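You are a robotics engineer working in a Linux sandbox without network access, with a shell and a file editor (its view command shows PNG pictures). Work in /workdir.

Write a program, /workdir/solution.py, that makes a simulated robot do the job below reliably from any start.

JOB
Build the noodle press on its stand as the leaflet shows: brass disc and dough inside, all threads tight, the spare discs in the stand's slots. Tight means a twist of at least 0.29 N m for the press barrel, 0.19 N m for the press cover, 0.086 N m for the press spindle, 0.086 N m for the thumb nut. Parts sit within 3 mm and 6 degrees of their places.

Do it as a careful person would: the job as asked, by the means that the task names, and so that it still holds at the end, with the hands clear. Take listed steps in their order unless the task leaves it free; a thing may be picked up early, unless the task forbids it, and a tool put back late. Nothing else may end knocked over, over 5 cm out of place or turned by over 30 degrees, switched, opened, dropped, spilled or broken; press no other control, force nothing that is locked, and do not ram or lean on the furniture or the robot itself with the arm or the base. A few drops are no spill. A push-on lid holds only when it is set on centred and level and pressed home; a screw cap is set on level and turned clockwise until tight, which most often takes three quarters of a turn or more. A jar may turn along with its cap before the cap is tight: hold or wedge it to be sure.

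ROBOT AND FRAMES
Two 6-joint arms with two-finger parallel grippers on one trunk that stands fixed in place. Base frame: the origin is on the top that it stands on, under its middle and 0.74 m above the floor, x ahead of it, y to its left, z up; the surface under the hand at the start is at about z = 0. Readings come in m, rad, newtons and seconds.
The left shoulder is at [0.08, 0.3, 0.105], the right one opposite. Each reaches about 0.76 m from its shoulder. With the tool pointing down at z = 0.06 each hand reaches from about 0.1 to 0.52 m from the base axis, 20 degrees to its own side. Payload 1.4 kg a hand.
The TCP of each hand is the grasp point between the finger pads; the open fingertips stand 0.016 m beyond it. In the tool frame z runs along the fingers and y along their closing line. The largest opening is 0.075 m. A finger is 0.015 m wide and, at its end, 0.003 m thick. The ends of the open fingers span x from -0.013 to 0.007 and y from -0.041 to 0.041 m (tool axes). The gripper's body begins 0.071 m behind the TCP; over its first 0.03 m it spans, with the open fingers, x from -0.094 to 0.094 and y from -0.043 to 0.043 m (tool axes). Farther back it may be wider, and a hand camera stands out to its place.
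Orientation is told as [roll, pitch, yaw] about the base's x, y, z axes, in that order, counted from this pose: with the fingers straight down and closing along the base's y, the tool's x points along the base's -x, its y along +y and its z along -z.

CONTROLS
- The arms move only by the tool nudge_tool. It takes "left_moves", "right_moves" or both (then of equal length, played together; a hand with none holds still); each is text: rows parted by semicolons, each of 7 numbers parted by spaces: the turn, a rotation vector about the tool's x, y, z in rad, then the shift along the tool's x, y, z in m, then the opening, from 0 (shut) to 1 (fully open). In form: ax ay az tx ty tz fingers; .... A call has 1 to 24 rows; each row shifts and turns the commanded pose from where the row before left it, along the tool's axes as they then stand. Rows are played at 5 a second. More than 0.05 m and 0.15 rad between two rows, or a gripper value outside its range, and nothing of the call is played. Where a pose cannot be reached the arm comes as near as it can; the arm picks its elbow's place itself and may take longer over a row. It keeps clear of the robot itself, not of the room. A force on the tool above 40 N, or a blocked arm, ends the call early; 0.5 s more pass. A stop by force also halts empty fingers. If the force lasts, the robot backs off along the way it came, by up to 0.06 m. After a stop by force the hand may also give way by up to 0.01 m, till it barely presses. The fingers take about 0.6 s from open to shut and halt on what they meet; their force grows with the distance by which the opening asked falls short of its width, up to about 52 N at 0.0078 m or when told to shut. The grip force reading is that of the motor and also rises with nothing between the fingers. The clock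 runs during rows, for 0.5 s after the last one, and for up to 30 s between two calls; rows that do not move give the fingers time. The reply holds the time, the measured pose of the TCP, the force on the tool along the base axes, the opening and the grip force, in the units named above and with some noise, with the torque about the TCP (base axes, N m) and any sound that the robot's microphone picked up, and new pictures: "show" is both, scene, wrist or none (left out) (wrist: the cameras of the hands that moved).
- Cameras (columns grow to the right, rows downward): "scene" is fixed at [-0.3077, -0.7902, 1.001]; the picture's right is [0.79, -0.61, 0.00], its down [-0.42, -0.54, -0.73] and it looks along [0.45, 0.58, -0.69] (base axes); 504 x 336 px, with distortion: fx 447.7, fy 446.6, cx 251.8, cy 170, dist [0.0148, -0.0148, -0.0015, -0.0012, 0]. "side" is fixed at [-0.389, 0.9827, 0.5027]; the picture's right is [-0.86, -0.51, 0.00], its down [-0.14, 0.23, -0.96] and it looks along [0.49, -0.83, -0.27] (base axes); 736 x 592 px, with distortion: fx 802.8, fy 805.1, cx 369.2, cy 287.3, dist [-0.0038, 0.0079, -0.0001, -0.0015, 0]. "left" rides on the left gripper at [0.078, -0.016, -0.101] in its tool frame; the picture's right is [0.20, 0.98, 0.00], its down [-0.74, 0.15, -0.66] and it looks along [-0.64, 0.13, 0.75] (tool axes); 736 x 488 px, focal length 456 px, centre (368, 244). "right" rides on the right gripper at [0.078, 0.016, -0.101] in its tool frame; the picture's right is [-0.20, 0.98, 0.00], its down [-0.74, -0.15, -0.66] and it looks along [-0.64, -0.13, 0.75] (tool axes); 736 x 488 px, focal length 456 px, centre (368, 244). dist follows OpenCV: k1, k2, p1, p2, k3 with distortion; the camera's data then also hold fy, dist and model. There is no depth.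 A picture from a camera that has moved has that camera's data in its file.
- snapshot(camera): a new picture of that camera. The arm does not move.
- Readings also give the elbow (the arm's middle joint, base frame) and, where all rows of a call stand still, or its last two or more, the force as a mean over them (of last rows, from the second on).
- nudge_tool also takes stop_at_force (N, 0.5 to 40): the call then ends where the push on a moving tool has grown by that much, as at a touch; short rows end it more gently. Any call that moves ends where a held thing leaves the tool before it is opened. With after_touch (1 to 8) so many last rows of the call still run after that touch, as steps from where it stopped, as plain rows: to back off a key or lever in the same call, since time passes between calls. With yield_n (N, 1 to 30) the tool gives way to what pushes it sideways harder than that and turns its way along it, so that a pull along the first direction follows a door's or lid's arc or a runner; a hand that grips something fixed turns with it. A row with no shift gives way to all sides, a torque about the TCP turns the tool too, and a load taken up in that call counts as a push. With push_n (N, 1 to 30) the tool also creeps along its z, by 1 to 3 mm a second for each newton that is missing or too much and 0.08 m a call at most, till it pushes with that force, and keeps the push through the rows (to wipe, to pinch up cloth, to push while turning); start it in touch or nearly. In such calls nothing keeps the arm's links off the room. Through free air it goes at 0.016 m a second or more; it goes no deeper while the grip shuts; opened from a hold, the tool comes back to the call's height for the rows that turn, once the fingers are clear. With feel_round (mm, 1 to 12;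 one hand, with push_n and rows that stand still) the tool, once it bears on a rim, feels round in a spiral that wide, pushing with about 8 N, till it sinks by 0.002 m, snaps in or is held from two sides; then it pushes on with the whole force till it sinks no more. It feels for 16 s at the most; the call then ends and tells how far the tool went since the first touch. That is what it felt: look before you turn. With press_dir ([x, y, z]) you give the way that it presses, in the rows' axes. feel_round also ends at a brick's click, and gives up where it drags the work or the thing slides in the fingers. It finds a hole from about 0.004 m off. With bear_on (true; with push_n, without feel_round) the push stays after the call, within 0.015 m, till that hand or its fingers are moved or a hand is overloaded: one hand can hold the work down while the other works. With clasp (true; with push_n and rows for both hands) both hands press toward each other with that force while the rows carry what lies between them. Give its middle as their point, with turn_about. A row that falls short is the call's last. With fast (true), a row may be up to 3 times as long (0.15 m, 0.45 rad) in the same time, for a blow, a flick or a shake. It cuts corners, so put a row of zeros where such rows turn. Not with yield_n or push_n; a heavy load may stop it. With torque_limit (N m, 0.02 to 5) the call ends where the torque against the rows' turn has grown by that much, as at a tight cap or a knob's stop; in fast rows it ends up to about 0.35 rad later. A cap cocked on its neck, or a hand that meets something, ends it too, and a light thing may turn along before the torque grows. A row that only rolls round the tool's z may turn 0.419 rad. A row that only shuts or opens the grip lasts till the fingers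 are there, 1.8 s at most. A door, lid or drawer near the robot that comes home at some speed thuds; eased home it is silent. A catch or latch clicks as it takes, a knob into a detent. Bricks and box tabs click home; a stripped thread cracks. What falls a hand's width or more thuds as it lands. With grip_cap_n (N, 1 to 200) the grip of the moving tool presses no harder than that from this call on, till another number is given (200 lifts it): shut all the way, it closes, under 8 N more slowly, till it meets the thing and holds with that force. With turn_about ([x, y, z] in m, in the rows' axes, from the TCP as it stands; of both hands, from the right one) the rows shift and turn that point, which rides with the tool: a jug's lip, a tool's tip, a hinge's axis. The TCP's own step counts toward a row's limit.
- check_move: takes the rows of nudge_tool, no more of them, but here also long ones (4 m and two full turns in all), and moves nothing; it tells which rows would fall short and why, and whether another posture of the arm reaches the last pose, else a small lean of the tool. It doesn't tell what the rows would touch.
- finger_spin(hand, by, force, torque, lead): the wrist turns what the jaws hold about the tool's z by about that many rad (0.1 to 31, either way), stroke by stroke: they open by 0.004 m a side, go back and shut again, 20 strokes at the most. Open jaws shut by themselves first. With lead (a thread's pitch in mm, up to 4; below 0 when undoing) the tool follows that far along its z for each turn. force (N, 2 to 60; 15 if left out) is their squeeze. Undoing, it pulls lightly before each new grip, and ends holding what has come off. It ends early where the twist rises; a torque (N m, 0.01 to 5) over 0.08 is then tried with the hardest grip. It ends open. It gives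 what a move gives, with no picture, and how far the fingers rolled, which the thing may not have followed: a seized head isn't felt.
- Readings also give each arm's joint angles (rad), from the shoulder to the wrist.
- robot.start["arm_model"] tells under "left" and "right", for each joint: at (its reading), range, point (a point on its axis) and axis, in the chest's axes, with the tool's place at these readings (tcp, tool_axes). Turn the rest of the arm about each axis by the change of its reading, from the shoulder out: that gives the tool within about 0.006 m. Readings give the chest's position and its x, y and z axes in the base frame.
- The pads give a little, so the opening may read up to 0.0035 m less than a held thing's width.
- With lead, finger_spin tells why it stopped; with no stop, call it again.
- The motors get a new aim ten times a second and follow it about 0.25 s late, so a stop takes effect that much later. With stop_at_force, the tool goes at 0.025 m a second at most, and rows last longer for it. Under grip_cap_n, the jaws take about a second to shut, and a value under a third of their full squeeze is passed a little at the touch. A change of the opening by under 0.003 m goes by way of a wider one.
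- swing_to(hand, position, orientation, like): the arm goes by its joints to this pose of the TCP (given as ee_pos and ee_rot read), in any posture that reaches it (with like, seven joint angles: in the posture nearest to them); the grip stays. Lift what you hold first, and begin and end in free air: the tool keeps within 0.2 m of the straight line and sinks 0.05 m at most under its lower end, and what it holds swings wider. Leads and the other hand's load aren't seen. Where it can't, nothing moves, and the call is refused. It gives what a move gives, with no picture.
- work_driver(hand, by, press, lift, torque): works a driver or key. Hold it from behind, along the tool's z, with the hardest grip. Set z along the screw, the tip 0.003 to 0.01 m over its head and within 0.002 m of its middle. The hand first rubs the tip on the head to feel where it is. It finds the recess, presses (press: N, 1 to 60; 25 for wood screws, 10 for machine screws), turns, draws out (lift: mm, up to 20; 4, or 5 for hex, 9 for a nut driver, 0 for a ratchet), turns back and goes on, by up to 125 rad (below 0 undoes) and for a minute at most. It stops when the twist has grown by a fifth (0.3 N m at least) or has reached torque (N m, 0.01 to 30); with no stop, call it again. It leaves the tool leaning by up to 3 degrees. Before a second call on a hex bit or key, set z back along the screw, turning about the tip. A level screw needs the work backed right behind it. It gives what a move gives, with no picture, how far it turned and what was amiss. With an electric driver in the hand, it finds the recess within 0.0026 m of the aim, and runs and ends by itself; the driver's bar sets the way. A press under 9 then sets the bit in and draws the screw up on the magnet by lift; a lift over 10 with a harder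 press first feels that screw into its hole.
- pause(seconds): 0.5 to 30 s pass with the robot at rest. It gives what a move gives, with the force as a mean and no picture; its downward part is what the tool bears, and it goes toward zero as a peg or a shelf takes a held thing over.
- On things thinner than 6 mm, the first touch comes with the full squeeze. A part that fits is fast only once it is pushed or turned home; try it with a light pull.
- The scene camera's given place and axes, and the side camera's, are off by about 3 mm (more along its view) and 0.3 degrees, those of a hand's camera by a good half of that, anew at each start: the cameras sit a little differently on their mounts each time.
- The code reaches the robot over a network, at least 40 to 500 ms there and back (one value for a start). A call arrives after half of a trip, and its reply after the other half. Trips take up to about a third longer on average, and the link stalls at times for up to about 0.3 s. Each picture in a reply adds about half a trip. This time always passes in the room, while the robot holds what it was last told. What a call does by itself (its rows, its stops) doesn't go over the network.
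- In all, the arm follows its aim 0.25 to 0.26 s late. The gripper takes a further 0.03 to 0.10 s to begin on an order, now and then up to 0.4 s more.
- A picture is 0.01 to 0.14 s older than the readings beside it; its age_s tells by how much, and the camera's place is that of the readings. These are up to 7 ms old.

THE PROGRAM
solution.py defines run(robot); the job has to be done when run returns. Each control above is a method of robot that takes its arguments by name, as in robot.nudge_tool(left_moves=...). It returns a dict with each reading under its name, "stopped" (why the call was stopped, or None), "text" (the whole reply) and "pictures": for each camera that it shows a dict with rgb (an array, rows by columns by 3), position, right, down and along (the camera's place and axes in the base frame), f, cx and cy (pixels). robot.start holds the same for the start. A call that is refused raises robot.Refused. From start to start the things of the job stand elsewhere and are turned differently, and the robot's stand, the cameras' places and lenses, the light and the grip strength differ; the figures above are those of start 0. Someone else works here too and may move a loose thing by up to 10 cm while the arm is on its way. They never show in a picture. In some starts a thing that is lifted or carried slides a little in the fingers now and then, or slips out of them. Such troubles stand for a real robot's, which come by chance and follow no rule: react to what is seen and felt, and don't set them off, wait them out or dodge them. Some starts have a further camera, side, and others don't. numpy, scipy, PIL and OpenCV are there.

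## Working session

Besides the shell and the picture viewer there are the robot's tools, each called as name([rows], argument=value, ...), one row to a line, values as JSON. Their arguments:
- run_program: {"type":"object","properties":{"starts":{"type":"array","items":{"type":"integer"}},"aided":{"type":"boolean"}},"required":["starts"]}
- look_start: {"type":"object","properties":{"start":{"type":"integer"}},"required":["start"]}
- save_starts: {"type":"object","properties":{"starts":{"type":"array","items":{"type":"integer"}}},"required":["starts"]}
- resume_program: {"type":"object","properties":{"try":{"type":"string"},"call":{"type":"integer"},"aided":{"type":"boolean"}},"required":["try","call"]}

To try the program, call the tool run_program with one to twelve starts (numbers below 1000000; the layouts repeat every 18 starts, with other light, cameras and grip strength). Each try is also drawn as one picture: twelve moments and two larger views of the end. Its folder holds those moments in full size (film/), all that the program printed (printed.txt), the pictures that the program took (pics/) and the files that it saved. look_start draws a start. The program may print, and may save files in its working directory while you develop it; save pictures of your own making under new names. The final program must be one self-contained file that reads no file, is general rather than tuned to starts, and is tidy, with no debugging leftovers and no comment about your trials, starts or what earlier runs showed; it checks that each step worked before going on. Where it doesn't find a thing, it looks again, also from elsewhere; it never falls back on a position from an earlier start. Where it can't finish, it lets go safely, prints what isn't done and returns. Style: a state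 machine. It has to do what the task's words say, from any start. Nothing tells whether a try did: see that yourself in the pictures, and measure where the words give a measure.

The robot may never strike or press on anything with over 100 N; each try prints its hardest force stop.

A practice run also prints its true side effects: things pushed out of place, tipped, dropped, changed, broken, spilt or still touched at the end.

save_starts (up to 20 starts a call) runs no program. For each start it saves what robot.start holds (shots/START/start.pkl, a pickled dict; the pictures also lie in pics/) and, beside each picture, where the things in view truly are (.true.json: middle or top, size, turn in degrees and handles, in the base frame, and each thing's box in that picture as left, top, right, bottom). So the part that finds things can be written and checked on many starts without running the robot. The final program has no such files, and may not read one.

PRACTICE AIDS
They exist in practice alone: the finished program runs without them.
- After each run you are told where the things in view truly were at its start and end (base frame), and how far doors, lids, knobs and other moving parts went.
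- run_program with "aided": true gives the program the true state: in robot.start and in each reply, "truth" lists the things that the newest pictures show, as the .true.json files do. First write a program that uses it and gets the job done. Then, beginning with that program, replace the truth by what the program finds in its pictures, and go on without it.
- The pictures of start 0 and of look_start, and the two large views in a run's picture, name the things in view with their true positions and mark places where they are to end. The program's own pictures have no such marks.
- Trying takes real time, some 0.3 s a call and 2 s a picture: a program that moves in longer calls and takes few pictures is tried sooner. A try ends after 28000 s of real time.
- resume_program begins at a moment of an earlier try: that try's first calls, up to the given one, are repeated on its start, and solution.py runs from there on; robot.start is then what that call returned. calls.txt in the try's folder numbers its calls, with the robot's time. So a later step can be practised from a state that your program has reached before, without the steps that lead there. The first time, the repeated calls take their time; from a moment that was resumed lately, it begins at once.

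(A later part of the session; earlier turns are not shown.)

```bash
cd /workdir; cat src/40_kin.py src/45_room.py src/50_arm.py
```

```text
# ---------------------------------------------------------------------------------------------
# Kinematics of one arm
# ---------------------------------------------------------------------------------------------

FINGERS_DOWN = np.diag([-1.0, 1.0, -1.0])
UPPER_ARM, FOREARM, WRIST = np.array([0, 0, 0.264]), np.array([0.245, 0, 0.06]), 0.074
WRIST_TO_TCP = np.array([0.044, 0, 0.1663])
STRAIGHT_ELBOW = -np.arctan2(FOREARM[0], FOREARM[2])
JOINT_LOW = np.array([-2.5, -1.5359, 0.035 - np.pi / 2, -1.5359 - np.pi / 2, -1.5359, -2.0595])
JOINT_HIGH = np.array([2.5, 2.059, 3.054 - np.pi / 2, 1.5359 - np.pi / 2, 1.5359, 2.0595])


def shoulder(hand):
    return np.array([0.06, 0.3 * SIDE[hand], 0.105])


def chain(hand, angles):
    """The tool's pose, and a point on each joint's axis and its direction."""
    links = (0.02 * X, UPPER_ARM, FOREARM, -WRIST * Z, 0 * X, FINGERS_DOWN @ WRIST_TO_TCP)
    frame, points, axes = pose(shoulder(hand)), [], []
    for angle, axis, link in zip(np.moveaxis(angles, -1, 0), (Z, Y, Y, Y, X, Z), links):
        frame = frame @ about(axis, angle)
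        points.append(frame[..., :3, 3])
        axes.append(frame[..., :3, :3] @ axis)
        frame = frame @ pose(link)
    return frame @ pose(rotation=FINGERS_DOWN), np.array(points), np.array(axes)


def jacobian(hand, angles):
    tool, points, axes = chain(hand, angles)
    return np.c_[np.cross(axes, tool[:3, 3] - points), axes].T


def joints(hand, tool):
    """The joint angles for a tool pose; the elbow comes out straight where it is too far."""
    wrist = apply(tool, -WRIST_TO_TCP) - shoulder(hand)
    swivel = heading(wrist)
    r = about(Z, -swivel) @ tool @ pose(rotation=FINGERS_DOWN)
    pitch = np.arctan2(r[..., 0, 2], r[..., 2, 2])
    out = norm(wrist[..., :2], axis=-1) - 0.02 + WRIST * np.sin(pitch)
    up = wrist[..., 2] + WRIST * np.cos(pitch)
    upper, fore = norm(UPPER_ARM), norm(FOREARM)
    cosine = np.clip((out ** 2 + up ** 2 - upper ** 2 - fore ** 2) / (2 * upper * fore), -1, 1)
    bend = np.arccos(cosine)
    lift = np.arctan2(out, up) - np.arctan2(fore * np.sin(bend), upper + fore * cosine)
    elbow = bend + STRAIGHT_ELBOW
    return np.stack([swivel, lift, elbow, pitch - lift - elbow,
                     np.arcsin(np.clip(-r[..., 1, 2], -1, 1)),
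                     np.arctan2(r[..., 1, 0], r[..., 1, 1])], -1)


def gravity_load(hand, angles):
    """Roughly the torque that the arm's own weight puts on each joint."""
    tool, points, axes = chain(hand, angles)
    centres = [*((points[1:4] + points[2:5]) / 2), points[4] + 0.08 * tool[..., :3, 2]]
    load = np.zeros(points.shape[:-1])
    for last, (centre, newtons) in enumerate(zip(centres, (14, 10, 8, 8)), 2):
        load[:last] += (np.cross(centre - points[:last], -newtons * Z) * axes[:last]).sum(-1)
    return np.moveaxis(load, 0, -1)


class Calibration:
    """Where the tool truly is for given motor readings, learnt from pictures of the board.

    The unknowns are each joint's offset, sag and play, and the errors of the foot and the hand.
    """

    PRIOR = np.r_[[0.05] * 6, [0.002] * 3, [0.015] * 3, [0.003] * 6,
                  [0.02] * 3, [0.03] * 3, [0.001] * 3, [0.005] * 3]

    def __init__(self, hand):
        self.hand, self.records = hand, []
        self.values, self.covariance = np.zeros(30), np.diag(self.PRIOR ** 2)

    def joint_error(self, angles, lean):
        offset, sag, play = self.values[:18].reshape(3, 6)
        return offset + sag * gravity_load(self.hand, angles) + play * lean

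    def ends(self):
        foot, hand = self.values[18:].reshape(2, 6)
        return twisted(np.eye(4), foot, shoulder(self.hand)), pose(hand[:3], rot(hand[3:]))

    def tool(self, angles, lean=0):
        foot, hand = self.ends()
        return foot @ chain(self.hand, angles + self.joint_error(angles, lean))[0] @ hand

    def angles(self, tool):
        """The readings at which the tool is truly there."""
        foot, hand = self.ends()
        true = joints(self.hand, inv(foot) @ tool @ inv(hand))
        return true - self.joint_error(true - self.values[:6], 0)

    def margin(self, angles):
        """How far these readings stay from the joints' ends; below 0 they are out of reach."""
        bend = angles[..., 2] - STRAIGHT_ELBOW + min(self.values[2], 0)
        return np.minimum(np.minimum(angles - JOINT_LOW, JOINT_HIGH - angles).min(-1), bend - 0.25)

    def slopes(self, angles, lean):
        tool, by_joint = self.tool(angles), jacobian(self.hand, angles + self.values[:6])
        by_foot = np.eye(6)
        by_foot[:3, 3:] = np.cross(np.eye(3), tool[:3, 3] - shoulder(self.hand)).T
        return np.c_[by_joint, by_joint * gravity_load(self.hand, angles), by_joint * lean,
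                     by_foot, np.kron(np.eye(2), tool[:3, :3])]

    def doubt(self, angles, lean):
        slopes = self.slopes(angles, lean)
        return slopes @ self.covariance @ slopes.T + spread(0.5, 0.15)

    def learn(self, angles, lean, tool, information):
        noise = inv(information + np.eye(6)) + spread(0.3, 0.08)
        self.records.append((angles, lean, tool, inv(noise)))
        for _ in range(3 if len(self.records) < 6 else 1):
            total, pull = np.diag(self.PRIOR ** -2), -self.values / self.PRIOR ** 2
            for at, leaning, seen, weight in self.records:
                slopes, miss = self.slopes(at, leaning), twist_between(self.tool(at, leaning), seen)
                weight = weight / (1 + (miss @ weight @ miss / 30) * (len(self.records) >= 6))
                total += slopes.T @ weight @ slopes
                pull += slopes.T @ weight @ miss
            self.covariance = inv(total)
            self.values = self.values + self.covariance @ pull


# ---------------------------------------------------------------------------------------------
# What stands where, and the room that an arm takes up
# ---------------------------------------------------------------------------------------------

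class Room:
    def __init__(self, board):
        self.board, self.stand = board, board @ STAND_ON_BOARD
        self.leaflets = [board @ pose([0.145, y, 0]) @ LEAFLET_LEAN for y in (-0.09, 0.09)]
        self.places = {name: board @ place for name, place in LAID_OUT.items()}
        self.lost = dict.fromkeys(LOOSE)  # where each part that has to be sought was last
        self.mounted = []

    def put(self, name, place):
        self.places[name] = place
        self.lost.pop(name, None)

    def lose(self, name, spot):
        self.places.pop(name, None)
        self.lost[name] = spot * [1, 1, 0]

    def move_stand(self, move):
        self.stand = move @ self.stand
        self.places.update({name: move @ self.places[name] for name in self.mounted})

    def thing(self, name):
        return KINDS[name].shape, self.places[name]

    def middle(self, name):
        return apply(self.places[name], KINDS[name].middle)

    def slabs(self):
        return [(BOARD, self.board), (STAND, self.stand)]

    def press(self):
        """The stand and what shows of the press so far."""
        outer = [name for name in self.mounted if name not in INNER + SPARES]
        return [(STAND, self.stand)] + [self.thing(name) for name in outer]

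    def things(self, without=()):
        return self.slabs() + [self.thing(name) for name in self.places if name not in without]

    def obstacles(self, without=()):
        return (self.things(without) + [(LEAFLET_ROOM, place) for place in self.leaflets]
                + [(POLE, np.eye(4)), (PLATTER, self.board), (TABLE, np.eye(4))])

    def ground(self, points):
        """The height of the table, the board or the stand under each point."""
        heights = np.zeros(points.shape[:-1])
        for shape, place in self.slabs():
            slab = shape.prisms[0]
            heights[distance_beside(slab.outline, apply(inv(place), points)) < 0] = (
                place[2, 3] + slab.high)
        return heights

    def resting(self, kind, attitude, spots):
        """The poses of a part in this attitude, set down with its middle over each spot."""
        places = pose(spots) @ attitude @ pose(-kind.middle)
        corners = apply(places, kind.corners)
        return shifted(places, (self.ground(corners) - corners[..., 2]).max(-1)[..., None] * Z)


# Balls (x, y, z, radius) in the tool frame that cover a shut finger, and the rest of a right hand.
FINGER_BALLS = MM * np.array([
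    [5, 1.5, 14.5, 1.5], [-6.5, 1.5, 14.5, 1.5], [5, 2.2, 5, 2.5], [4.5, 3, -5, 3.3],
    [4, 4, -15, 4.5], [2, 7, -28, 7.5], [0, 10, -42, 11], [-2, 13, -57, 16], [-13, 2, 6, 2.5],
    [-20, 3, -4, 3.3], [-7, 3, -4, 3.3], [-28, 4, -15, 4.5], [-11, 4, -15, 4.5], [-38, 6, -28, 7],
    [-18, 7, -30, 8], [-52, 8, -42, 9], [-26, 10, -43, 11], [-70, 11, -53, 13], [-88, 12, -61, 15],
    [-25, 13, -59, 15], [-48, 13, -59, 15]])
HAND_BALLS = MM * np.array(
    [[x, y, -81, 14] for x in (-6, -31, -57, -82) for y in (-31, 0, 31)]
    + [[10, 8, -118, 15], [35, 11, -116, 15], [60, 14, -113, 15], [86, 17, -110, 27],
       [-44, 0, -105, 41], [-80, 0, -100, 22], [-44, 0, -140, 40], [-44, 0, -175, 41]])
# The arm's balls: the two wrist motors, the forearm, and last the upper arm and the foot.
LINK_RADII = MM * np.array([44, 44, 42, 50, 60, 62, 48, 44, 44, 50, 52])
UPRIGHT_LINKS = 5
# Roughly what the robot itself keeps between the hand and the upper arm.
GUARD_BALLS = MM * np.array([[-35, 0, -115, 85], [76, 20, -155, 25]])


def ball_gaps(centres, radii, other_centres, other_radii):
    apart = norm(centres[..., :, None, :] - other_centres[..., None, :, :], axis=-1)
    return (apart - radii[:, None] - other_radii).min((-1, -2))


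# ---------------------------------------------------------------------------------------------
# One arm: moving it exactly in spite of its soft joints, and looking through its camera
# ---------------------------------------------------------------------------------------------

STIFFNESS = np.array([80.0, 80, 80, 10, 10, 10])
FRICTION_LAG = np.array([5, 9, 9, 6.5, 5, 4.5]) * 1e-3
ROWS_PER_CALL = 24


class Setback(Exception):
    """A step did not go as planned."""


def eased(count):
    """Fractions of a way, one for each row, that start and stop gently."""
    rows = np.arange(count) + 0.5
    speed = np.minimum(np.minimum(rows + 0.5, count - rows) / 2, 1)
    return np.cumsum(speed) / speed.sum()


def row(start, goal, opening):
    step = inv(start) @ goal
    numbers = (*rotvec(step), *step[:3, 3], np.clip(opening / FULL_OPENING, 0, 1))
    return " ".join("%.7f" % number for number in numbers)


class Arm:
    """command is the pose that the robot was last given, aim the joint angles that are meant, lead
    the way that each joint last went, and trim what makes up for a miss. held is the pose of the
    load in the tool frame."""

    def __init__(self, robot, hand):
        self.robot, self.hand, self.reply = robot, hand, robot.start
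        self.calibration = Calibration(hand)
        self.command, self.aim, self.lead, self.trim = self.reading, self.angles, 0.0, 0.0
        self.opening, self.grip_cap = FULL_OPENING, 200
        self.load, self.held = None, None
        self.stated_mount = inv(self.reading) @ camera_pose(robot.start["pictures"][hand])
        self.mount = self.stated_mount

    @property
    def reading(self):
        rotation = Rotation.from_euler("xyz", self.reply[self.hand + "_ee_rot"]).as_matrix()
        return pose(self.reply[self.hand + "_ee_pos"], rotation @ FINGERS_DOWN)

    @property
    def angles(self):
        return joints(self.hand, self.reading)

    @property
    def lean(self):
        return np.clip((joints(self.hand, self.command) - self.angles) / 0.004, -1, 1)

    @property
    def tool(self):
        return self.calibration.tool(self.angles, self.lean)

    @property
    def aimed(self):
        return self.calibration.tool(self.aim)

    @property
    def width(self):
        return self.reply[self.hand + "_grip_width"]

    @property
    def torque(self):
        """The torque against a clockwise turn about the vertical."""
        return self.reply[self.hand + "_torque"][2]

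    @property
    def emptied(self):
        return "left the tool" in (self.reply.get("stopped") or "")

    def solve(self, tool):
        angles = self.calibration.angles(tool)
        if self.calibration.margin(angles).min() < 0:
            raise Setback("a pose is out of reach")
        return angles

    def send(self, commands, fast=False, **stops):
        """Plays joint commands, one a row. Tells whether one of the given stops cut that short."""
        rows, previous = [], joints(self.hand, self.command)
        longest = np.array([0.048, 0.147]) * (3 if fast else 1)
        for angles in np.clip(commands, JOINT_LOW + 0.004, JOINT_HIGH - 0.004):
            way = twist_between(self.command, chain(self.hand, angles)[0])
            pieces = int((norm(way.reshape(2, 3), axis=1) / longest).max()) + 1
            for target in chain(self.hand, np.linspace(previous, angles, pieces + 1)[1:])[0]:
                rows.append(row(self.command, target, self.opening))
                self.command = target
            previous = angles
        for first in range(0, len(rows), ROWS_PER_CALL):
            moves = {self.hand + "_moves": ";".join(rows[first:first + ROWS_PER_CALL]), **stops}
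            self.reply = self.robot.nudge_tool(grip_cap_n=self.grip_cap, fast=fast, **moves)
            if self.reply["stopped"]:
                self.halted()
                if stops and not self.emptied:
                    return True
                raise Setback(self.reply["stopped"])
            if "out of reach" in self.reply["text"]:
                self.regain_command()
                raise Setback("the %s arm fell short" % self.hand)
        return False

    def halted(self):
        self.command, self.aim, self.lead, self.trim = self.reading, self.angles, 0.0, 0.0

    def regain_command(self):
        """Sets the commanded pose to the present one, where it is only roughly known."""
        self.halted()
        with suppress(self.robot.Refused):
            self.reply = self.robot.swing_to(hand=self.hand,
                                             position=self.reply[self.hand + "_ee_pos"],
                                             orientation=self.reply[self.hand + "_ee_rot"])

    def guarded(self, path):
        """Whether the robot would halt the arm on this path to keep it clear of itself."""
        some = np.unique(np.linspace(0, len(path) - 1, ROWS_PER_CALL).round().astype(int))
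        tools = [self.command, *chain(self.hand, np.array(path)[some])[0]]
        rows = ";".join(row(a, b, self.opening) for a, b in zip(tools, tools[1:]))
        return "would meet" in self.robot.check_move(**{self.hand + "_moves": rows})["text"]

    def commands(self, path, trim=0.0, press=0.0):
        """Commands that lead each joint along a path by what friction and the load hold it back,
        and that press down with so many newtons."""
        commands, lift = [], (KINDS[self.load].weight if self.load else 0) - press
        for angles in path:
            self.lead = np.clip(self.lead + (angles + trim - self.aim - self.trim) / 1.5e-3, -1, 1)
            self.aim, self.trim = angles, trim
            tool, points, axes = chain(self.hand, angles)
            sag = lift * np.cross(axes, apply(tool, PAD) - points)[:, 2] / STIFFNESS
            commands.append(angles + trim + FRICTION_LAG * self.lead + sag)
        return commands

    def straight(self, start, goal, step_mm):
        """Joint angles along a straight line of the tool."""
        way = twist_between(start, goal)
        count = max(norm(way[:3]) / (step_mm * MM), norm(way[3:]) / 0.1)
        return self.solve(twisted(start, np.outer(eased(int(count + 2)), way), start[:3, 3]))

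    def paced(self, corners):
        """Joint angles, a row apart at travelling speed, along straight lines of the joints."""
        fine = np.vstack([np.linspace(a, b, 8) for a, b in zip(corners, corners[1:])])
        tools = chain(self.hand, fine)[0]
        shifts = norm(np.diff(tools[:, :3, 3], axis=0), axis=1)
        turns = norm(np.diff(tools[:, :3, :3], axis=0), axis=(1, 2)) / np.sqrt(2)
        rows = np.r_[0, np.cumsum(np.maximum(shifts / 0.04, turns / 0.135) + 1e-6)]
        marks = eased(int(rows[-1] + 2.5)) * rows[-1]
        return np.transpose([np.interp(marks, rows, column) for column in fine.T])

    def follow(self, path):
        self.send(self.commands([*path, path[-1]]))

    def move(self, *goals, step_mm=10.0):
        starts = (self.aimed, *goals)
        self.follow(np.vstack([self.straight(a, b, step_mm) for a, b in zip(starts, goals)]))

    def creep(self, goal):
        """Goes through free air by short steps, each of which makes up for some of the miss."""
        start = self.aimed
        way = twist_between(start, goal)
        for share in np.linspace(0, 1, int(norm(way[:3]) / (2.6 * MM)) + 2)[1:]:
            trim = self.trim + 0.5 * (self.aim - self.calibration.angles(self.tool))
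            self.send(self.commands([self.solve(twisted(start, share * way, start[:3, 3]))], trim))
            dbg("  creep", share, twist_between(self.aimed, self.tool, (self.tool @ self.held)[:3, 3] if self.load else None) / U, self.trim * 1e3)

    def lower(self, goal):
        """Sinks by short steps to just under a goal, or until something bears the tool. Tells how
        high over the goal it ends."""
        height = (self.aimed - goal)[2, 3]
        while -2 * MM < (self.tool - goal)[2, 3] < height + 5.5 * MM:
            height -= 2.5 * MM
            self.send(self.commands([self.solve(shifted(goal, height * Z))], self.trim))
        dbg("  lowered", height / MM, twist_between(goal, self.tool, (goal @ self.held)[:3, 3]) / U)
        return (self.tool - goal)[2, 3]

    def arc(self, start, centre, angle, sink=0.0, step=0.14):
        """Joint angles that turn the tool clockwise about an upright axis."""
        twists = np.outer(eased(int(abs(angle) / step + 2.5)), np.r_[-sink * Z, -angle * Z])
        return self.solve(twisted(start, twists, centre))

    def shut(self, squeeze, rows=1):
        self.opening, self.grip_cap = 0, squeeze
        self.send([joints(self.hand, self.command)] * rows)

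    def release(self, opening):
        """Takes the strain off the arm, and opens the fingers."""
        self.aim, self.lead, self.trim, self.load = self.angles, 0.0, 0.0, None
        self.send([self.aim])
        self.opening = min(opening, FULL_OPENING)
        self.send([self.aim] * 2)

    def find_mount(self, pictures):
        """Finds where the camera sits from how the open fingers show in its pictures."""
        views = [View(picture) for picture in pictures]
        for view in views:
            view.camera = self.stated_mount
        wires, offsets = finger_wires(self.hand, self.width), np.arange(-7, 7.1, 0.5) * MM
        moves = np.array([pose(self.stated_mount[:3, :3] @ [a, b, 0])
                          for a in offsets for b in offsets])
        best = moves[rate_moves(views, wires, np.eye(4), moves, 3).argmax()]
        fit = Fit(views, wires, np.eye(4), spread(2, 0.2), (6, 4, 2),
                  pivot=self.stated_mount[:3, 3], start=best)
        self.mount = inv(fit.place) @ self.stated_mount

    def picture(self):
        return self.robot.snapshot(camera=self.hand)["pictures"][self.hand]

    def look(self):
        view = View(self.picture())
        view.camera = self.tool @ self.mount
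        mask_fingers(view, self.tool, self.width)
        return view
```

```bash
cd /workdir; cat src/55_hand.py src/68_plan.py
```

```text
class Worker(Arm):
    """An arm that knows the room and the other arm, and keeps clear of them."""

    def __init__(self, robot, hand):
        super().__init__(robot, hand)
        self.room, self.other = None, None

    def balls(self, angles, opening=None, loaded=False):
        opening = max(self.opening, self.width) if opening is None else opening
        finger = FINGER_BALLS + [0, opening / 2, 0, 0]
        local = np.vstack([finger, finger * [1, -1, 1, 1], HAND_BALLS])
        local[:, 1] *= -SIDE[self.hand]
        if loaded and self.load:
            corners = apply(self.held, KINDS[self.load].corners)
            local = np.vstack([np.c_[corners, np.zeros(len(corners))], local])
        _, points, axes = chain(self.hand, angles + self.calibration.values[:6])
        links = [points[4] + 0.06 * axes[4], *np.linspace(points[3], points[2], 5)[:-1],
                 *np.linspace(points[2], points[1], 5), points[0] * [1, 1, 0.25]]
        centres = [apply(self.calibration.tool(angles), local[:, :3]),
                   apply(self.calibration.ends()[0], np.stack(links, -2))]
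        return np.concatenate(centres, -2), np.r_[local[:, 3], LINK_RADII]

    def gaps(self, angles, opening=None, without=(), beside=None, loaded=False):
        """How far the arm stays from each obstacle, from itself, and from the other arm, which
        stands where it is or at each of the joint angles in beside."""
        centres, radii = self.balls(angles, opening, loaded)
        free, free_radii = centres[..., :-UPRIGHT_LINKS, :], radii[:-UPRIGHT_LINKS]
        upright = centres[..., -UPRIGHT_LINKS:, :], radii[-UPRIGHT_LINKS:]
        guard = apply(self.calibration.tool(angles), GUARD_BALLS[:, :3] * [1, -SIDE[self.hand], 1])
        gaps = [(shape.distance(apply(inv(place), free)) - free_radii).min(-1)
                for shape, place in self.room.obstacles(without)]
        gaps += [ball_gaps(centres[..., :-len(LINK_RADII), :], radii[:-len(LINK_RADII)], *upright),
                 ball_gaps(guard, GUARD_BALLS[:, 3], *upright)]
        gaps += [ball_gaps(free, free_radii, *self.other.balls(posture, loaded=True)) - 12 * MM
                 for posture in ([self.other.aim] if beside is None else beside)]
        return np.stack(gaps, -1)

    def dislike(self, tools, opening=None, without=(), beside=None):
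        """A cost for each tool pose: for joints near their ends and for things near the arm."""
        angles = self.calibration.angles(tools)
        margin = self.calibration.margin(angles)
        cost, able = np.full(margin.shape, np.inf), margin > 0.05
        if able.any():
            gaps = np.maximum(self.gaps(angles[able], opening, without, beside), -2 * MM)
            crowding = np.where(gaps > -2 * MM, 2 * np.exp(-gaps / (4 * MM)), np.inf).sum(-1)
            cost[able] = (crowding + 3 * np.exp(-margin[able] / 0.08)
                          + 0.15 * norm(angles[able][:, 4:], axis=-1))
        return cost

    def clear_way(self, path):
        """Whether a path keeps its distance, but for leaving and reaching close quarters."""
        fine = np.vstack([np.linspace(a, b, 2, endpoint=False)
                          for a, b in zip([self.aim, *path], path)] + [path[-1]])
        if self.calibration.margin(path).min() < min(self.calibration.margin(self.aim), 0):
            return False
        gaps = self.gaps(fine, loaded=True)
        tips = chain(self.hand, fine)[0][:, :3, 3]
        needed = 25 * MM
        for end in (0, -1):
            away = norm(tips - tips[end], axis=1)[:, None]
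            needed = np.minimum(needed, gaps[end] - 0.3 * np.abs(gaps[end]) - MM + 0.15 * away)
        return gaps[-1].min() > -3 * MM and (gaps > needed).all() and not self.guarded(path)

    def toll(self, path):
        """A path's length in rows, and more for skimming the ground, where things get moved."""
        centres, radii = self.balls(np.array([self.aim, *path]), loaded=True)
        lowest = (centres[..., 2] - radii)[:, :-len(LINK_RADII)].min(1)
        strides = norm(np.diff(centres[:, 0, :2], axis=0), axis=1)
        return len(path) + 100 * strides[lowest[1:] + lowest[:-1] < 0.21].sum()

    def way_to(self, goal):
        """The best of some paths, over and round things, that is clear."""
        rng = np.random.default_rng(0)
        ends = [[angles] + [self.raised(angles, height) for height in (0.04, 0.09, 0.15, 0.22)]
                for angles in (self.aim, goal)]
        detours = [(a, b) for a in ends[0] for b in ends[1]]
        wander = [0.25, 0.3, 0.25, 0.2, 0.1, 0.2]
        for ways in (detours, [rng.normal(way, wander) for way in detours * 8]):
            paths = [self.paced([self.aim, *way, goal]) for way in ways]
            for path in sorted(paths, key=self.toll):
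                if self.clear_way(path):
                    return path
        raise Setback("no clear way for the %s arm" % self.hand)

    def travel(self, tool):
        goal = self.solve(tool)
        if norm(goal - self.aim) > 0.02:
            self.follow(self.way_to(goal))

    def travel_to_best(self, tools, costs):
        """Goes to the least disliked of some poses to which there is a way; tells if it did."""
        for index in np.argsort(costs)[:min(4, np.isfinite(costs).sum())]:
            try:
                path = self.way_to(self.solve(tools[index]))
            except Setback:
                continue
            self.follow(path)
            return True
        return False

    def raised(self, angles, height, margin=0.15):
        """The joint angles with the tool so much higher, tipped outward as far as that needs."""
        tool = shifted(self.calibration.tool(angles), height * Z)
        tips = np.outer(np.arange(0, 1.3, 0.02), [np.sin(angles[0]), -np.cos(angles[0]), 0])
        choices = self.calibration.angles(turn_about(tool[:3, 3], tips) @ tool)
        return choices[np.minimum(self.calibration.margin(choices), margin).argmax()]

    def lift(self, height):
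        heights = eased(int(height / 0.009 + 2)) * height
        self.follow([self.raised(self.aim, up, np.clip(self.calibration.margin(self.aim), 0, 0.05))
                     for up in heights])

    def polar(self, reach, bearing, height, pitch, yaw=0):
        """A tool pose told from the arm's foot; bearing and yaw count outward, in degrees."""
        tool = (pose(shoulder(self.hand) * [1, 1, 0]) @ about(Z, SIDE[self.hand] * bearing * DEG)
                @ pose([reach, 0, height]) @ about(Z, SIDE[self.hand] * yaw * DEG)
                @ about(Y, np.pi - pitch * DEG))
        return self.calibration.tool(self.raised(self.calibration.angles(tool), 0, 0.04))

    @property
    def parked(self):
        return self.polar(0.25, 0, 0.2, 25)

    def park(self):
        self.travel(self.parked)

    def view_from(self, point, distances, pitches, yaws, slant=35, beside=None):
        """Goes where the camera sees a point, slant degrees off the tool's axis, if it can."""
        eye, bearing = self.mount[:3, 3], heading(point - shoulder(self.hand))
        ray = np.sin(slant * DEG) * unit(-eye * [1, 1, 0]) + np.cos(slant * DEG) * Z
        distance, pitch, yaw = np.reshape(np.meshgrid(distances, pitches, yaws), (3, -1))
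        tools = (pose(point) @ about(Z, bearing + yaw * DEG) @ about(Y, np.pi - pitch * DEG)
                 @ pose(-eye - np.outer(distance, ray)))
        costs = self.dislike(tools, beside=beside) + 8 * distance + pitch * DEG
        for index in np.flatnonzero(np.isfinite(costs)):
            camera = apply(tools[index], eye)
            before = point + 0.05 * unit(camera - point) + 0.015 * np.array([X, -X, Y, -Y])
            costs[index] += hidden(before, camera, self.room.things()).sum()
        return self.travel_to_best(tools, np.where(tools[:, 2, 3] > 0.11, costs, np.inf))


# ---------------------------------------------------------------------------------------------
# The leaflet's steps, and the choice of grips for them
# ---------------------------------------------------------------------------------------------

class Thread(NamedTuple):
    """A thread's lead and the squeeze in N that runs it in. It is tightened in steps of notch
    degrees, bearing down with press newtons, until the torque reads so many N m."""
    lead: float
    squeeze: float
    notch: float
    press: float
    torque: float


class Step:
    """A part goes onto its parent, or onto the stand.

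    Heights in mm over the parent's foot: where the part ends, where it starts to go in, and where
    the fingers let it go.
    """

    def __init__(self, name, parent, seat, mouth, let_go=None, thread=None):
        self.name, self.parent, self.thread, self.kind = name, parent, thread, KINDS[name]
        self.seat, self.mouth = seat * MM, mouth * MM
        self.let_go = self.seat if let_go is None else let_go * MM
        self.depth = self.mouth - self.let_go
        self.tolerance = 0.28 * self.depth + MM

    def base(self, room):
        """The part's pose at height zero."""
        if self.name in SPARES:
            return room.stand @ pose(SLOT_Y[self.name] * MM * Y) @ ON_EDGE
        return room.places[self.parent] if self.parent else room.stand

    def bearer(self, room):
        return room.thing(self.parent) if self.parent else (STAND, room.stand)

    def entry(self, room):
        return self.base(room)[:3, 3] + self.mouth * Z

    def targets(self, room, height):
        base = shifted(self.base(room), height * Z)
        return base @ about(Z, np.array([0, np.pi / 2] if self.name == HANDLE else [0]))


STEPS = [
    Step(RING, None, 0, 6.4),
    Step(BRASS, RING, 3.5, 17.5, let_go=19.5),
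    Step(BARREL, RING, 5.3, 16, let_go=10.3, thread=Thread(2 * MM, 14, 2, 8, 0.58)),
    Step(DOUGH, BARREL, 0, 85, let_go=52),
    Step(PISTON, BARREL, 56, 85, let_go=66),
    Step(COVER, BARREL, 73, 85, let_go=78, thread=Thread(2 * MM, 12, 2, 6, 0.45)),
    Step(SPINDLE, COVER, 5.5, 25.7, let_go=22, thread=Thread(4 * MM, 18, 0.8, 2, 0.27)),
    Step(HANDLE, SPINDLE, 83, 103),
    Step(NUT, SPINDLE, 93, 103, let_go=98, thread=Thread(1 * MM, 18, 0.8, 2, 0.27)),
    *[Step(name, None, 23, 34) for name in SPARES]]

RELAY_COST = 2.5  # what it is worth to save setting a part down and taking it anew


def stand_off(tools):
    return shifted(tools @ pose(-0.035 * Z), 0.015 * Z)


class Planner:
    """Finds the cheapest way to bring a step's part to its place: by one grip or, with the part
    set down in between, by several. Costs are arrays by arm, grip and the part's symmetry."""

    def __init__(self, room, arms, step):
        self.room, self.arms, self.step, self.kind = room, arms, step, step.kind
        self.grip_costs = np.array([grip.cost for grip in self.kind.grips])
        self.onward = self.table(self.giving).min(-1)
        self.relays, self.relay_costs = [], []

    def table(self, cost):
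        return np.array([[cost(arm, tools, grip)
                          for tools, grip in zip(self.kind.tools, self.kind.grips)]
                         for arm in self.arms])

    def dislike(self, arm, tools, opening):
        return arm.dislike(tools, opening, [self.step.name], [arm.other.solve(arm.other.parked)])

    def giving(self, arm, tools, grip):
        step, opening = self.step, grip.width + 6 * MM
        low, high = (self.dislike(arm, step.targets(self.room, height)[:, None] @ tools, opening)
                     for height in (step.let_go + 2 * MM, step.mouth + 0.02))
        return (low + 0.5 * high).reshape(-1)

    def taking(self, place, arm, tools, grip):
        return (self.dislike(arm, place @ tools, grip.opening)
                + 0.5 * self.dislike(arm, stand_off(place @ tools), grip.opening))

    def free_spots(self):
        """Clear and level places to set a part down: near each arm, farther out, and between."""
        spots = np.array([tile + shift for tile in GROUND for shift in grid(0.03, 0.02)])
        heights = self.room.ground(spots[:, None] + grid(0.045, 0.045))
        spots = spots + heights[:, 4:5] * Z
        clearance = np.min([shape.distance(apply(inv(place), spots + 0.045 * Z))
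                            for shape, place in self.room.obstacles([self.step.name])[1:-1]
                            + [(FIXTURES, self.room.board)]], 0)
        worth = (np.minimum(clearance, 0.09) - 10 * np.ptp(heights, 1)
                 - np.maximum(np.abs(spots[:, 1]) - 0.42, 0))
        left, right = (norm((spots - shoulder(hand))[:, :2], axis=1) for hand in SIDE)
        chosen = []
        for astray in (left - 0.27, right - 0.27, left - 0.37, right - 0.37,
                       np.maximum(np.maximum(left, right) - 0.35, 0)):
            chosen.append(spots[(worth - 0.5 * np.abs(astray)).argmax()] * [1, 1, 0])
            worth -= np.maximum(0.08 - norm((spots - chosen[-1])[:, :2], axis=1), 0)
        return np.array(chosen)

    def plan_relays(self, overturned):
        if self.relays:
            return
        attitudes = tipped([0], 1) + (tipped([90], 8) if overturned else [])
        if len(self.kind.symmetries) < 24:
            attitudes += list(about(Z, np.array([20, 40, 90, 135]) * DEG))
        spots = self.free_spots()
        self.relays = [place for attitude in attitudes
                       for place in self.room.resting(self.kind, attitude, spots)]
        taking = np.array([self.table(partial(self.taking, place)).min(-1) for place in self.relays])
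        for _ in range(2):
            self.relay_costs = RELAY_COST + (taking + self.grip_costs + self.onward).min((1, 2))
            self.onward = np.minimum(self.onward, (taking + self.relay_costs[:, None, None]).min(0))

    def overturned(self, place):
        return (place @ self.kind.symmetries)[:, 2, 2].max() < -0.3

    def grasp(self):
        """The arm, the grip and the tool's pose in the part's frame to take the part with."""
        place = self.room.places[self.step.name]
        taking = self.table(partial(self.taking, place)) + self.grip_costs[:, None]
        for _ in range(40):
            direct = (taking + self.onward[..., None]).min()
            if not direct < taking.min() + self.onward.min() + RELAY_COST:
                self.plan_relays(self.overturned(place))
            total = taking + self.onward[..., None]
            if total.min() == np.inf:
                break
            best = np.unravel_index(total.argmin(), total.shape)
            arm, grip, tool = self.arms[best[0]], self.kind.grips[best[1]], self.kind.tools[best[1:]]
            inward = shifted(place @ tool, 6 * MM * unit((shoulder(arm.hand) - place[:3, 3]) * [1, 1, 0]))
            corners = arm.calibration.angles(np.array([stand_off(inward), inward]))
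            dbg("grasp", arm.hand, "grip", best[1], "pitch", tilt(place @ tool @ about(X, np.pi)) / DEG, "total", total.min(), "take", taking[best], "min", taking.min(), self.onward.min(), "relays", len(self.relays))
            arm.other.park()
            if not arm.guarded(arm.paced([arm.aim, arm.solve(arm.parked), *corners])):
                return arm, grip, tool
            taking[best] = np.inf
        raise Setback("no hand can take the %s" % self.step.name)

    def relay(self, arm, grip):
        """The cost and the pose of the best place to set the held part down."""
        self.plan_relays(self.overturned(arm.tool @ arm.held))
        tools = self.kind.symmetries @ inv(arm.held)
        costs = np.array([self.taking(shifted(place, 3 * MM * Z), arm, tools, grip) + min(cost, 99)
                          for place, cost in zip(self.relays, self.relay_costs)])
        relay, turn = np.unravel_index(costs.argmin(), costs.shape)
        return costs.min(), self.relays[relay] @ self.kind.symmetries[turn]

    def delivery(self, arm, grip):
        """Whether the held part can go straight to its place, and its pose there or at a relay."""
        tools = self.kind.symmetries @ inv(arm.held)
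        targets = self.step.targets(self.room, self.step.let_go)[:, None] @ self.kind.symmetries
        costs = self.giving(arm, tools, grip)
        if not costs.min() < self.onward.min() + RELAY_COST:
            cost, relay = self.relay(arm, grip)
            dbg("delivery", costs.min(), "relayed", cost)
            if cost < costs.min():
                return False, relay
        if costs.min() == np.inf:
            raise Setback("no place to bring the %s to" % self.step.name)
        if self.step.thread:
            turned = [self.giving(arm, about(Z, -angle * DEG) @ tools, grip) for angle in (30, 60, 90)]
            costs = costs + np.minimum(turned, 4).sum(0)
        return True, targets.reshape(-1, 4, 4)[costs.argmin()]

    def stroke(self):
        """The arm, the tool's pose in the part's frame and the angle of a stroke that turns it."""
        step, choices = self.step, []
        ends = pose([self.room.places[step.name][:3, 3] + 8 * MM * Z,
                     step.base(self.room)[:3, 3] + step.seat * Z])
        for arm in self.arms:
            for grip in self.kind.grips:
                tools = about(Z, np.arange(0, -360, -10) * DEG) @ grip.tool
                worst = costs = self.dislike(arm, ends[:, None] @ tools, grip.opening).max(0)
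                for tens in range(1, 17):
                    worst = np.maximum(worst, np.roll(costs, -tens))
                    choices.append((grip.cost + worst.min() + 20 / tens, arm, tools[worst.argmin()],
                                    tens * 10 * DEG))
        cost, *choice = min(choices, key=lambda choice: choice[0])
        dbg("stroke", cost, choice[0].hand, "pitch", np.arccos(-choice[1][2, 2]) / DEG, choice[2] / DEG)
        if cost == np.inf:
            raise Setback("no hand can turn the %s" % step.name)
        return choice
```

```bash
cd /workdir; cat src/70_job.py src/90_run.py
```

```text
# ---------------------------------------------------------------------------------------------
# The state machine. Each state is a method that returns the next one.
# ---------------------------------------------------------------------------------------------

MOST_SETBACKS, MOST_STATES = 8, 70  # for one step of the leaflet
AHEAD = [(-30, -15, 0, 15, 30)]
BOTH_SIDES = [(-50, -40, -30, -20), (20, 30, 40, 50)]
NUDGES = [size * np.array([np.cos(2.4 * i) * MM, np.sin(2.4 * i) * MM, 0, 0, 0, (-1) ** i * DEG])
          for i, size in enumerate((0, 0, 1, 1, 1, 1.8, 1.8, 1.8))]


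class Job:
    def __init__(self, robot):
        self.robot = robot
        self.arms = [Worker(robot, hand) for hand in SIDE]
        self.arms[0].other, self.arms[1].other = self.arms[::-1]
        self.room = self.eyes = self.step = self.planner = None
        self.arm = self.grip = self.target = self.stance = self.sweep = None
        self.placed = False  # whether the step's part has been let go at its place
        self.setbacks = self.states = self.turns = self.stalls = 0

    def run(self, state):
        while state:
            self.states += 1
            if self.setbacks > MOST_SETBACKS or self.states > MOST_STATES:
                state = self.finish
            mark(self, state)
            try:
                state = state()
            except (Setback, self.robot.Refused) as setback:
                print("Setback in %s: %s" % (state.__name__, setback))
                dbg("SETBACK", setback)
                self.setbacks += 1
                state = self.recover

    def wake(self):
        """Raises the hands, and finds their cameras' mounts and the board."""
        start = self.robot.start["pictures"]
        for arm in self.arms:
            arm.lift(0.015)
            arm.move(arm.polar(0.25, 5 * self.setbacks, 0.2, 25), step_mm=20)
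            arm.regain_command()
            arm.find_mount([start[arm.hand], arm.picture()])
        fixed = [name for name in start if name not in SIDE]
        board, rate = find_board([View(self.robot.snapshot(camera=name)["pictures"][name])
                                  for name in fixed])
        dbg("board", board[:2, 3], rate)
        if rate < 0.1:
            raise Setback("the board isn't in sight")
        self.room = self.arms[0].room = self.arms[1].room = Room(board)
        self.eyes = Eyes(self.room, self.arms)
        return self.choose_step

    def choose_step(self):
        self.step = next((step for step in STEPS if step.name not in self.room.mounted), None)
        self.setbacks, self.states, self.placed = 0, 0, False
        return self.find if self.step else self.finish

    def find(self):
        if self.step.name == HANDLE:
            self.eyes.see_square(self.arm)
        if self.step.name in self.room.lost:
            self.eyes.seek_lost()
        if self.step.name in self.room.lost:
            raise Setback("the %s isn't in sight" % self.step.name)
        return self.pick

    def pick(self):
        room, name, kind = self.room, self.step.name, self.step.kind
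        self.planner, self.placed = Planner(room, self.arms, self.step), False
        self.arm, self.grip, tool = self.planner.grasp()
        arm = self.arm
        arm.opening, arm.grip_cap = self.grip.opening, kind.squeeze
        arm.travel(stand_off(room.places[name] @ tool))
        self.eyes.refit(name, self.eyes.look(arm), 2.5, 1.5)
        arm.move(shifted(room.places[name] @ tool, 10 * MM * Z))
        self.eyes.refit(name, self.eyes.look(arm), 1.5, 1)
        arm.creep(room.places[name] @ tool)
        arm.shut(kind.squeeze, rows=4)
        dbg("width", arm.width / MM, arm.reply[arm.hand + "_grasp_force"])
        if not self.grip.fits(arm.width):
            room.lose(name, room.middle(name))
            raise Setback("the fingers missed the %s" % name)
        helds = inv(arm.tool) @ room.places.pop(name) @ kind.symmetries
        arm.load, arm.held = name, helds[np.trace(helds @ self.grip.tool, 0, 1, 2).argmax()]
        arm.lift(0.045 if name == SPINDLE else 0.03)
        if self.eyes.see_load(arm, self.eyes.look(arm)) < 0.25 and name in SPARES:
            self.lose_load()
            raise Setback("the %s isn't between the fingers" % name)
        return self.carry

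    def carry(self):
        direct, self.target = self.planner.delivery(self.arm, self.grip)
        if not direct:
            return self.regrip
        self.arm.travel(shifted(self.target, (self.step.depth + 0.02) * Z) @ inv(self.arm.held))
        return self.aim

    def regrip(self):
        """Puts the part on the ground, to be taken anew."""
        self.set_down(self.target)
        self.eyes.refit(self.step.name, self.eyes.look(self.arm), 2.5, 2)
        return self.pick

    def aim(self):
        """Holds the part over its place, and sees from three sides how far it is off."""
        arm, step, room = self.arm, self.step, self.room
        self.eyes.see_load(arm, self.eyes.look(arm))
        goal = self.target @ inv(arm.held)
        arm.move(shifted(goal, (step.depth + 8 * MM) * Z), step_mm=4)
        turns = np.outer([0, -0.8, -1.6] if step.thread else [0], Z)
        views = self.watch(turn_about(step.entry(room), turns) @ goal, BOTH_SIDES)
        on_stand = inv(room.stand) @ self.target
        self.eyes.track_stand(views)
        views.append(self.eyes.look(arm))
        self.eyes.see_load(arm, views[-1])
        keep("aim", views, arm.tool @ arm.held)
        self.target = inv(self.eyes.sight(arm, step, views)) @ room.stand @ on_stand
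        return self.insert

    def insert(self):
        """Lowers the part into its place. Where it lands on the rim, it tries again close by."""
        arm, step = self.arm, self.step
        for nudge in NUDGES:
            target = twisted(self.target, nudge, self.target[:3, 3])
            goal = target @ inv(arm.held)
            arm.move(shifted(goal, (step.depth + 11 * MM) * Z), step_mm=5)
            arm.creep(shifted(goal, max(step.depth + MM, 0) * Z))
            tell(step.name, step.parent)
            if (arm.lower(goal) < step.tolerance if step.depth > 0
                    else norm((arm.tool @ arm.held - self.target)[:2, 3]) < 0.8 * MM):
                break
        else:
            raise Setback("the %s doesn't go in" % step.name)
        tell(step.name, step.parent)
        self.target = target
        if step.thread:
            return self.start_thread
        self.let_go()
        return self.check

    def start_thread(self):
        """Gives the part its first turn before the fingers let it go."""
        arm, centre = self.arm, self.target[:3, 3]
        turns = np.arange(1, 10) * 10 * DEG
        clear = arm.dislike(turn_about(centre, np.outer(-turns, Z)) @ arm.tool) < 6
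        angle = 10 * DEG * np.cumprod(clear).sum()
        arm.send(arm.commands(arm.arc(arm.aimed, centre, angle)), torque_limit=0.2)
        dbg("first turn", angle / DEG, (arm.tool @ arm.held - self.target)[:3, 3] / MM, arm.torque)
        tell(self.step.name)
        self.let_go()
        self.turns = 0
        return self.take_stance

    def take_stance(self):
        """Brings the hand that can turn the part best to the start of its stroke."""
        self.gauge()
        arm, self.stance, self.sweep = self.planner.stroke()
        if arm is not self.arm:
            self.arm.park()
        self.arm, self.stalls, start = arm, 0, self.stroke_pose(0)
        above = arm.calibration.tool(arm.raised(arm.solve(start), 0.035, 0.05))
        turns = np.outer(np.linspace(0, -self.sweep, 6), Z)
        self.watch([above, *turn_about(self.step.entry(self.room), turns) @ start], AHEAD)
        arm.opening = self.grip.opening
        arm.travel(above)
        self.eyes.look(arm)
        return self.screw

    def screw(self):
        """Runs the thread in by a few strokes."""
        arm, step, thread = self.arm, self.step, self.step.thread
        centre = step.entry(self.room)
        arm.move(self.stroke_pose(0))
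        self.eyes.look(arm)
        for last in (False, False, True):
            self.grip_part(thread.squeeze)
            snug = arm.send(arm.commands(arm.arc(self.stroke_pose(0), centre, self.sweep, 1.5 * MM)),
                            torque_limit=min(0.1, thread.torque / 4))
            turned = -twist_between(self.stroke_pose(0), arm.aimed)[5]
            self.turns += turned / (2 * np.pi)
            self.stalls = self.stalls + 1 if snug else 0
            dbg("stroke", self.turns, snug, turned / DEG, "T", arm.torque, "w", arm.width / MM)
            tell(step.name, "press stand")
            arm.release(self.grip.opening)
            self.room.put(step.name, shifted(self.room.places[step.name],
                                             -thread.lead * turned / (2 * np.pi) * Z))
            height = self.gauge() if snug or last else None
            back = arm.arc(self.stroke_pose(turned), centre, -turned, step=0.28)
            arm.send(arm.commands(back), fast=True)
            if snug:
                break
        overdue = self.turns > (step.let_go - step.seat) / thread.lead + 1.5
        if self.stalls >= 3 or (height < step.seat + 2 * MM and (snug or overdue)):
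            return self.tighten
        if overdue and height > step.let_go - MM:
            self.placed = False
            raise Setback("the %s doesn't take its thread" % step.name)
        return self.screw

    def tighten(self):
        """Twists the part by small steps with a firm grip, bearing down to hold the stand."""
        arm, thread, centre = self.arm, self.step.thread, self.step.entry(self.room)
        start = 0.3 * self.sweep
        arm.follow(arm.arc(self.stroke_pose(0), centre, start))
        self.grip_part(45)
        for count in range(1, 21):
            turned = start + count * thread.notch * DEG
            arm.send(arm.commands([arm.solve(self.stroke_pose(turned))], press=thread.press))
            dbg("twist", count * thread.notch, arm.torque, arm.reply[arm.hand + "_wrist_force"], -twist_between(self.stroke_pose(start), arm.tool)[5] / DEG)
            tell(self.step.name, "press stand")
            tight = arm.torque > thread.torque
            if tight:
                break
        arm.release(self.grip.opening)
        if not tight:
            arm.follow(arm.arc(self.stroke_pose(turned), centre, -turned))
            return self.screw
        arm.lift(0.035)
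        return self.check

    def check(self):
        """Looks whether the part sits in its place."""
        room, step, arm = self.room, self.step, self.arm
        if step.name in (DOUGH, PISTON):
            arm.view_from(step.entry(room), (0.16, 0.18, 0.2), (10, 15, 20, 25, 30), (-20, 0, 20),
                          slant=24)
        views = [self.eyes.look(arm), self.eyes.look(arm.other)]
        self.eyes.track_stand(views[1:])
        seats = step.targets(room, step.seat)
        seat = seats[np.abs(seats[:, :3, 0] @ self.target[:3, 0]).argmax()]
        keep("check", views, seat)
        if not self.eyes.seated(step, views, seat):
            raise Setback("the %s doesn't sit in its place" % step.name)
        room.put(step.name, seat)
        room.mounted.append(step.name)
        return self.choose_step

    def tamp(self):
        """Rubs a part that has caught on the rim down with the shut fingertips."""
        arm, step = self.arm, self.step
        tool = pose(step.entry(self.room), (self.target @ inv(arm.held))[:3, :3]) @ pose(-0.015 * Z)
        arm.shut(10)
        arm.travel(shifted(tool, (2 * step.kind.middle[2] + 0.01) * Z))
        arm.lower(shifted(tool, -0.011 * Z))
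        arm.lift(0.045)
        arm.release(FULL_OPENING)
        return self.check

    def take_back(self):
        """Sees what has become of a part that didn't come to sit in its place."""
        room, step = self.room, self.step
        fit = self.eyes.locate(step, [self.eyes.look(arm) for arm in self.arms],
                               shifted(self.target, np.outer([0, 5, 10, 20], MM * Z)))
        if fit.score > 0.3 and step.name not in INNER:
            room.put(step.name, fit.place)
        else:
            room.lose(step.name, step.entry(room))
        return self.find

    def recover(self):
        """Gets the hands clear after a setback and takes up the step again."""
        arm = self.arm
        if not arm:
            return self.find if self.room else self.wake
        if arm.load and (arm.emptied or not self.grip.fits(arm.width)):
            self.lose_load()
        if not arm.load:
            arm.release(max(arm.opening, arm.width + 12 * MM))
        if arm.gaps(arm.aim, loaded=True).min() < 10 * MM:
            arm.lift(0.04)
        if not self.placed:
            with suppress(Setback):
                arm.other.park()
            return self.carry if arm.load else self.find
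        if self.step.thread:
            return self.take_stance
        return self.tamp if self.step.name in INNER and self.setbacks % 3 else self.take_back

    def finish(self):
        if self.arm and self.arm.load:
            with suppress(Setback, self.robot.Refused):
                self.arm.lift(0.04)
                self.set_down(self.planner.relay(self.arm, self.grip)[1])
        for arm in self.arms if self.room else []:
            with suppress(Setback, self.robot.Refused):
                if not arm.load:
                    arm.release(max(arm.opening, arm.width + 12 * MM))
                arm.park()
        missing = [step.name for step in STEPS if not self.room or step.name not in self.room.mounted]
        print("Not done: " + ", ".join(missing) if missing else "The press is built.")

    # What the states share

    def watch(self, tools, sides):
        """Pictures of the step's place from the other hand, which keeps clear of these poses."""
        arm, point = self.arm, self.step.entry(self.room)
        arm.other.opening = FULL_OPENING
        postures = [arm.aim, *arm.calibration.angles(np.array(tools))]
        views = [self.eyes.look(arm.other) for yaws in sides
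                 if arm.other.view_from(point, (0.25, 0.28, 0.32, 0.37), (15, 25, 35, 45), yaws,
                                        beside=postures)]
        if not views:
            arm.other.park()
        return views

    def set_down(self, place):
        arm = self.arm
        arm.travel(stand_off(place @ inv(arm.held)))
        self.eyes.see_load(arm, self.eyes.look(arm))
        goal = place @ inv(arm.held)
        arm.move(shifted(goal, 12 * MM * Z))
        arm.creep(shifted(goal, 6 * MM * Z))
        arm.lower(goal)
        self.room.put(arm.load, place)
        arm.release(self.grip.opening)
        arm.move(shifted(goal, 12 * MM * Z), stand_off(goal))

    def let_go(self):
        self.room.put(self.step.name, self.target)
        self.placed = True
        self.arm.release(self.arm.width + 10 * MM)
        self.arm.lift(0.035)

    def lose_load(self):
        """Takes note that the fingers are empty. The part may have gone into its place."""
        step, arm = self.step, self.arm
        spot, arm.load = (arm.tool @ arm.held)[:3, 3], None
        self.placed = norm(spot - step.entry(self.room)) < 0.035
        if self.placed:
            self.room.put(step.name, shifted(step.base(self.room), step.let_go * Z))
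        else:
            self.room.lose(step.name, spot)

    def grip_part(self, squeeze):
        self.arm.shut(squeeze)
        if not self.grip.fits(self.arm.width):
            raise Setback("the fingers missed the %s" % self.step.name)

    def stroke_pose(self, turned):
        return pose(self.room.places[self.step.name][:3, 3]) @ about(Z, -turned) @ self.stance

    def gauge(self):
        """Measures how high a threaded part stands on its parent."""
        room, step = self.room, self.step
        views = [self.eyes.look(self.arm), self.eyes.look(self.arm.other)]
        self.eyes.track_stand(views[1:])
        base = step.base(room)
        heights = (room.places[step.name] - base)[2, 3] + np.array([0, -3, 3]) * MM
        keep("gauge", views, base)
        fit = self.eyes.locate(step, views, shifted(base, np.outer(heights, Z)))
        if fit.score < 0.15:
            self.placed = False
            room.lose(step.name, step.entry(room))
            raise Setback("the %s isn't on its thread" % step.name)
        height = (fit.place - base)[2, 3]
        room.put(step.name, shifted(base, height * Z))
        return height


def run(robot):
    job = Job(robot)
    job.run(job.wake)
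```

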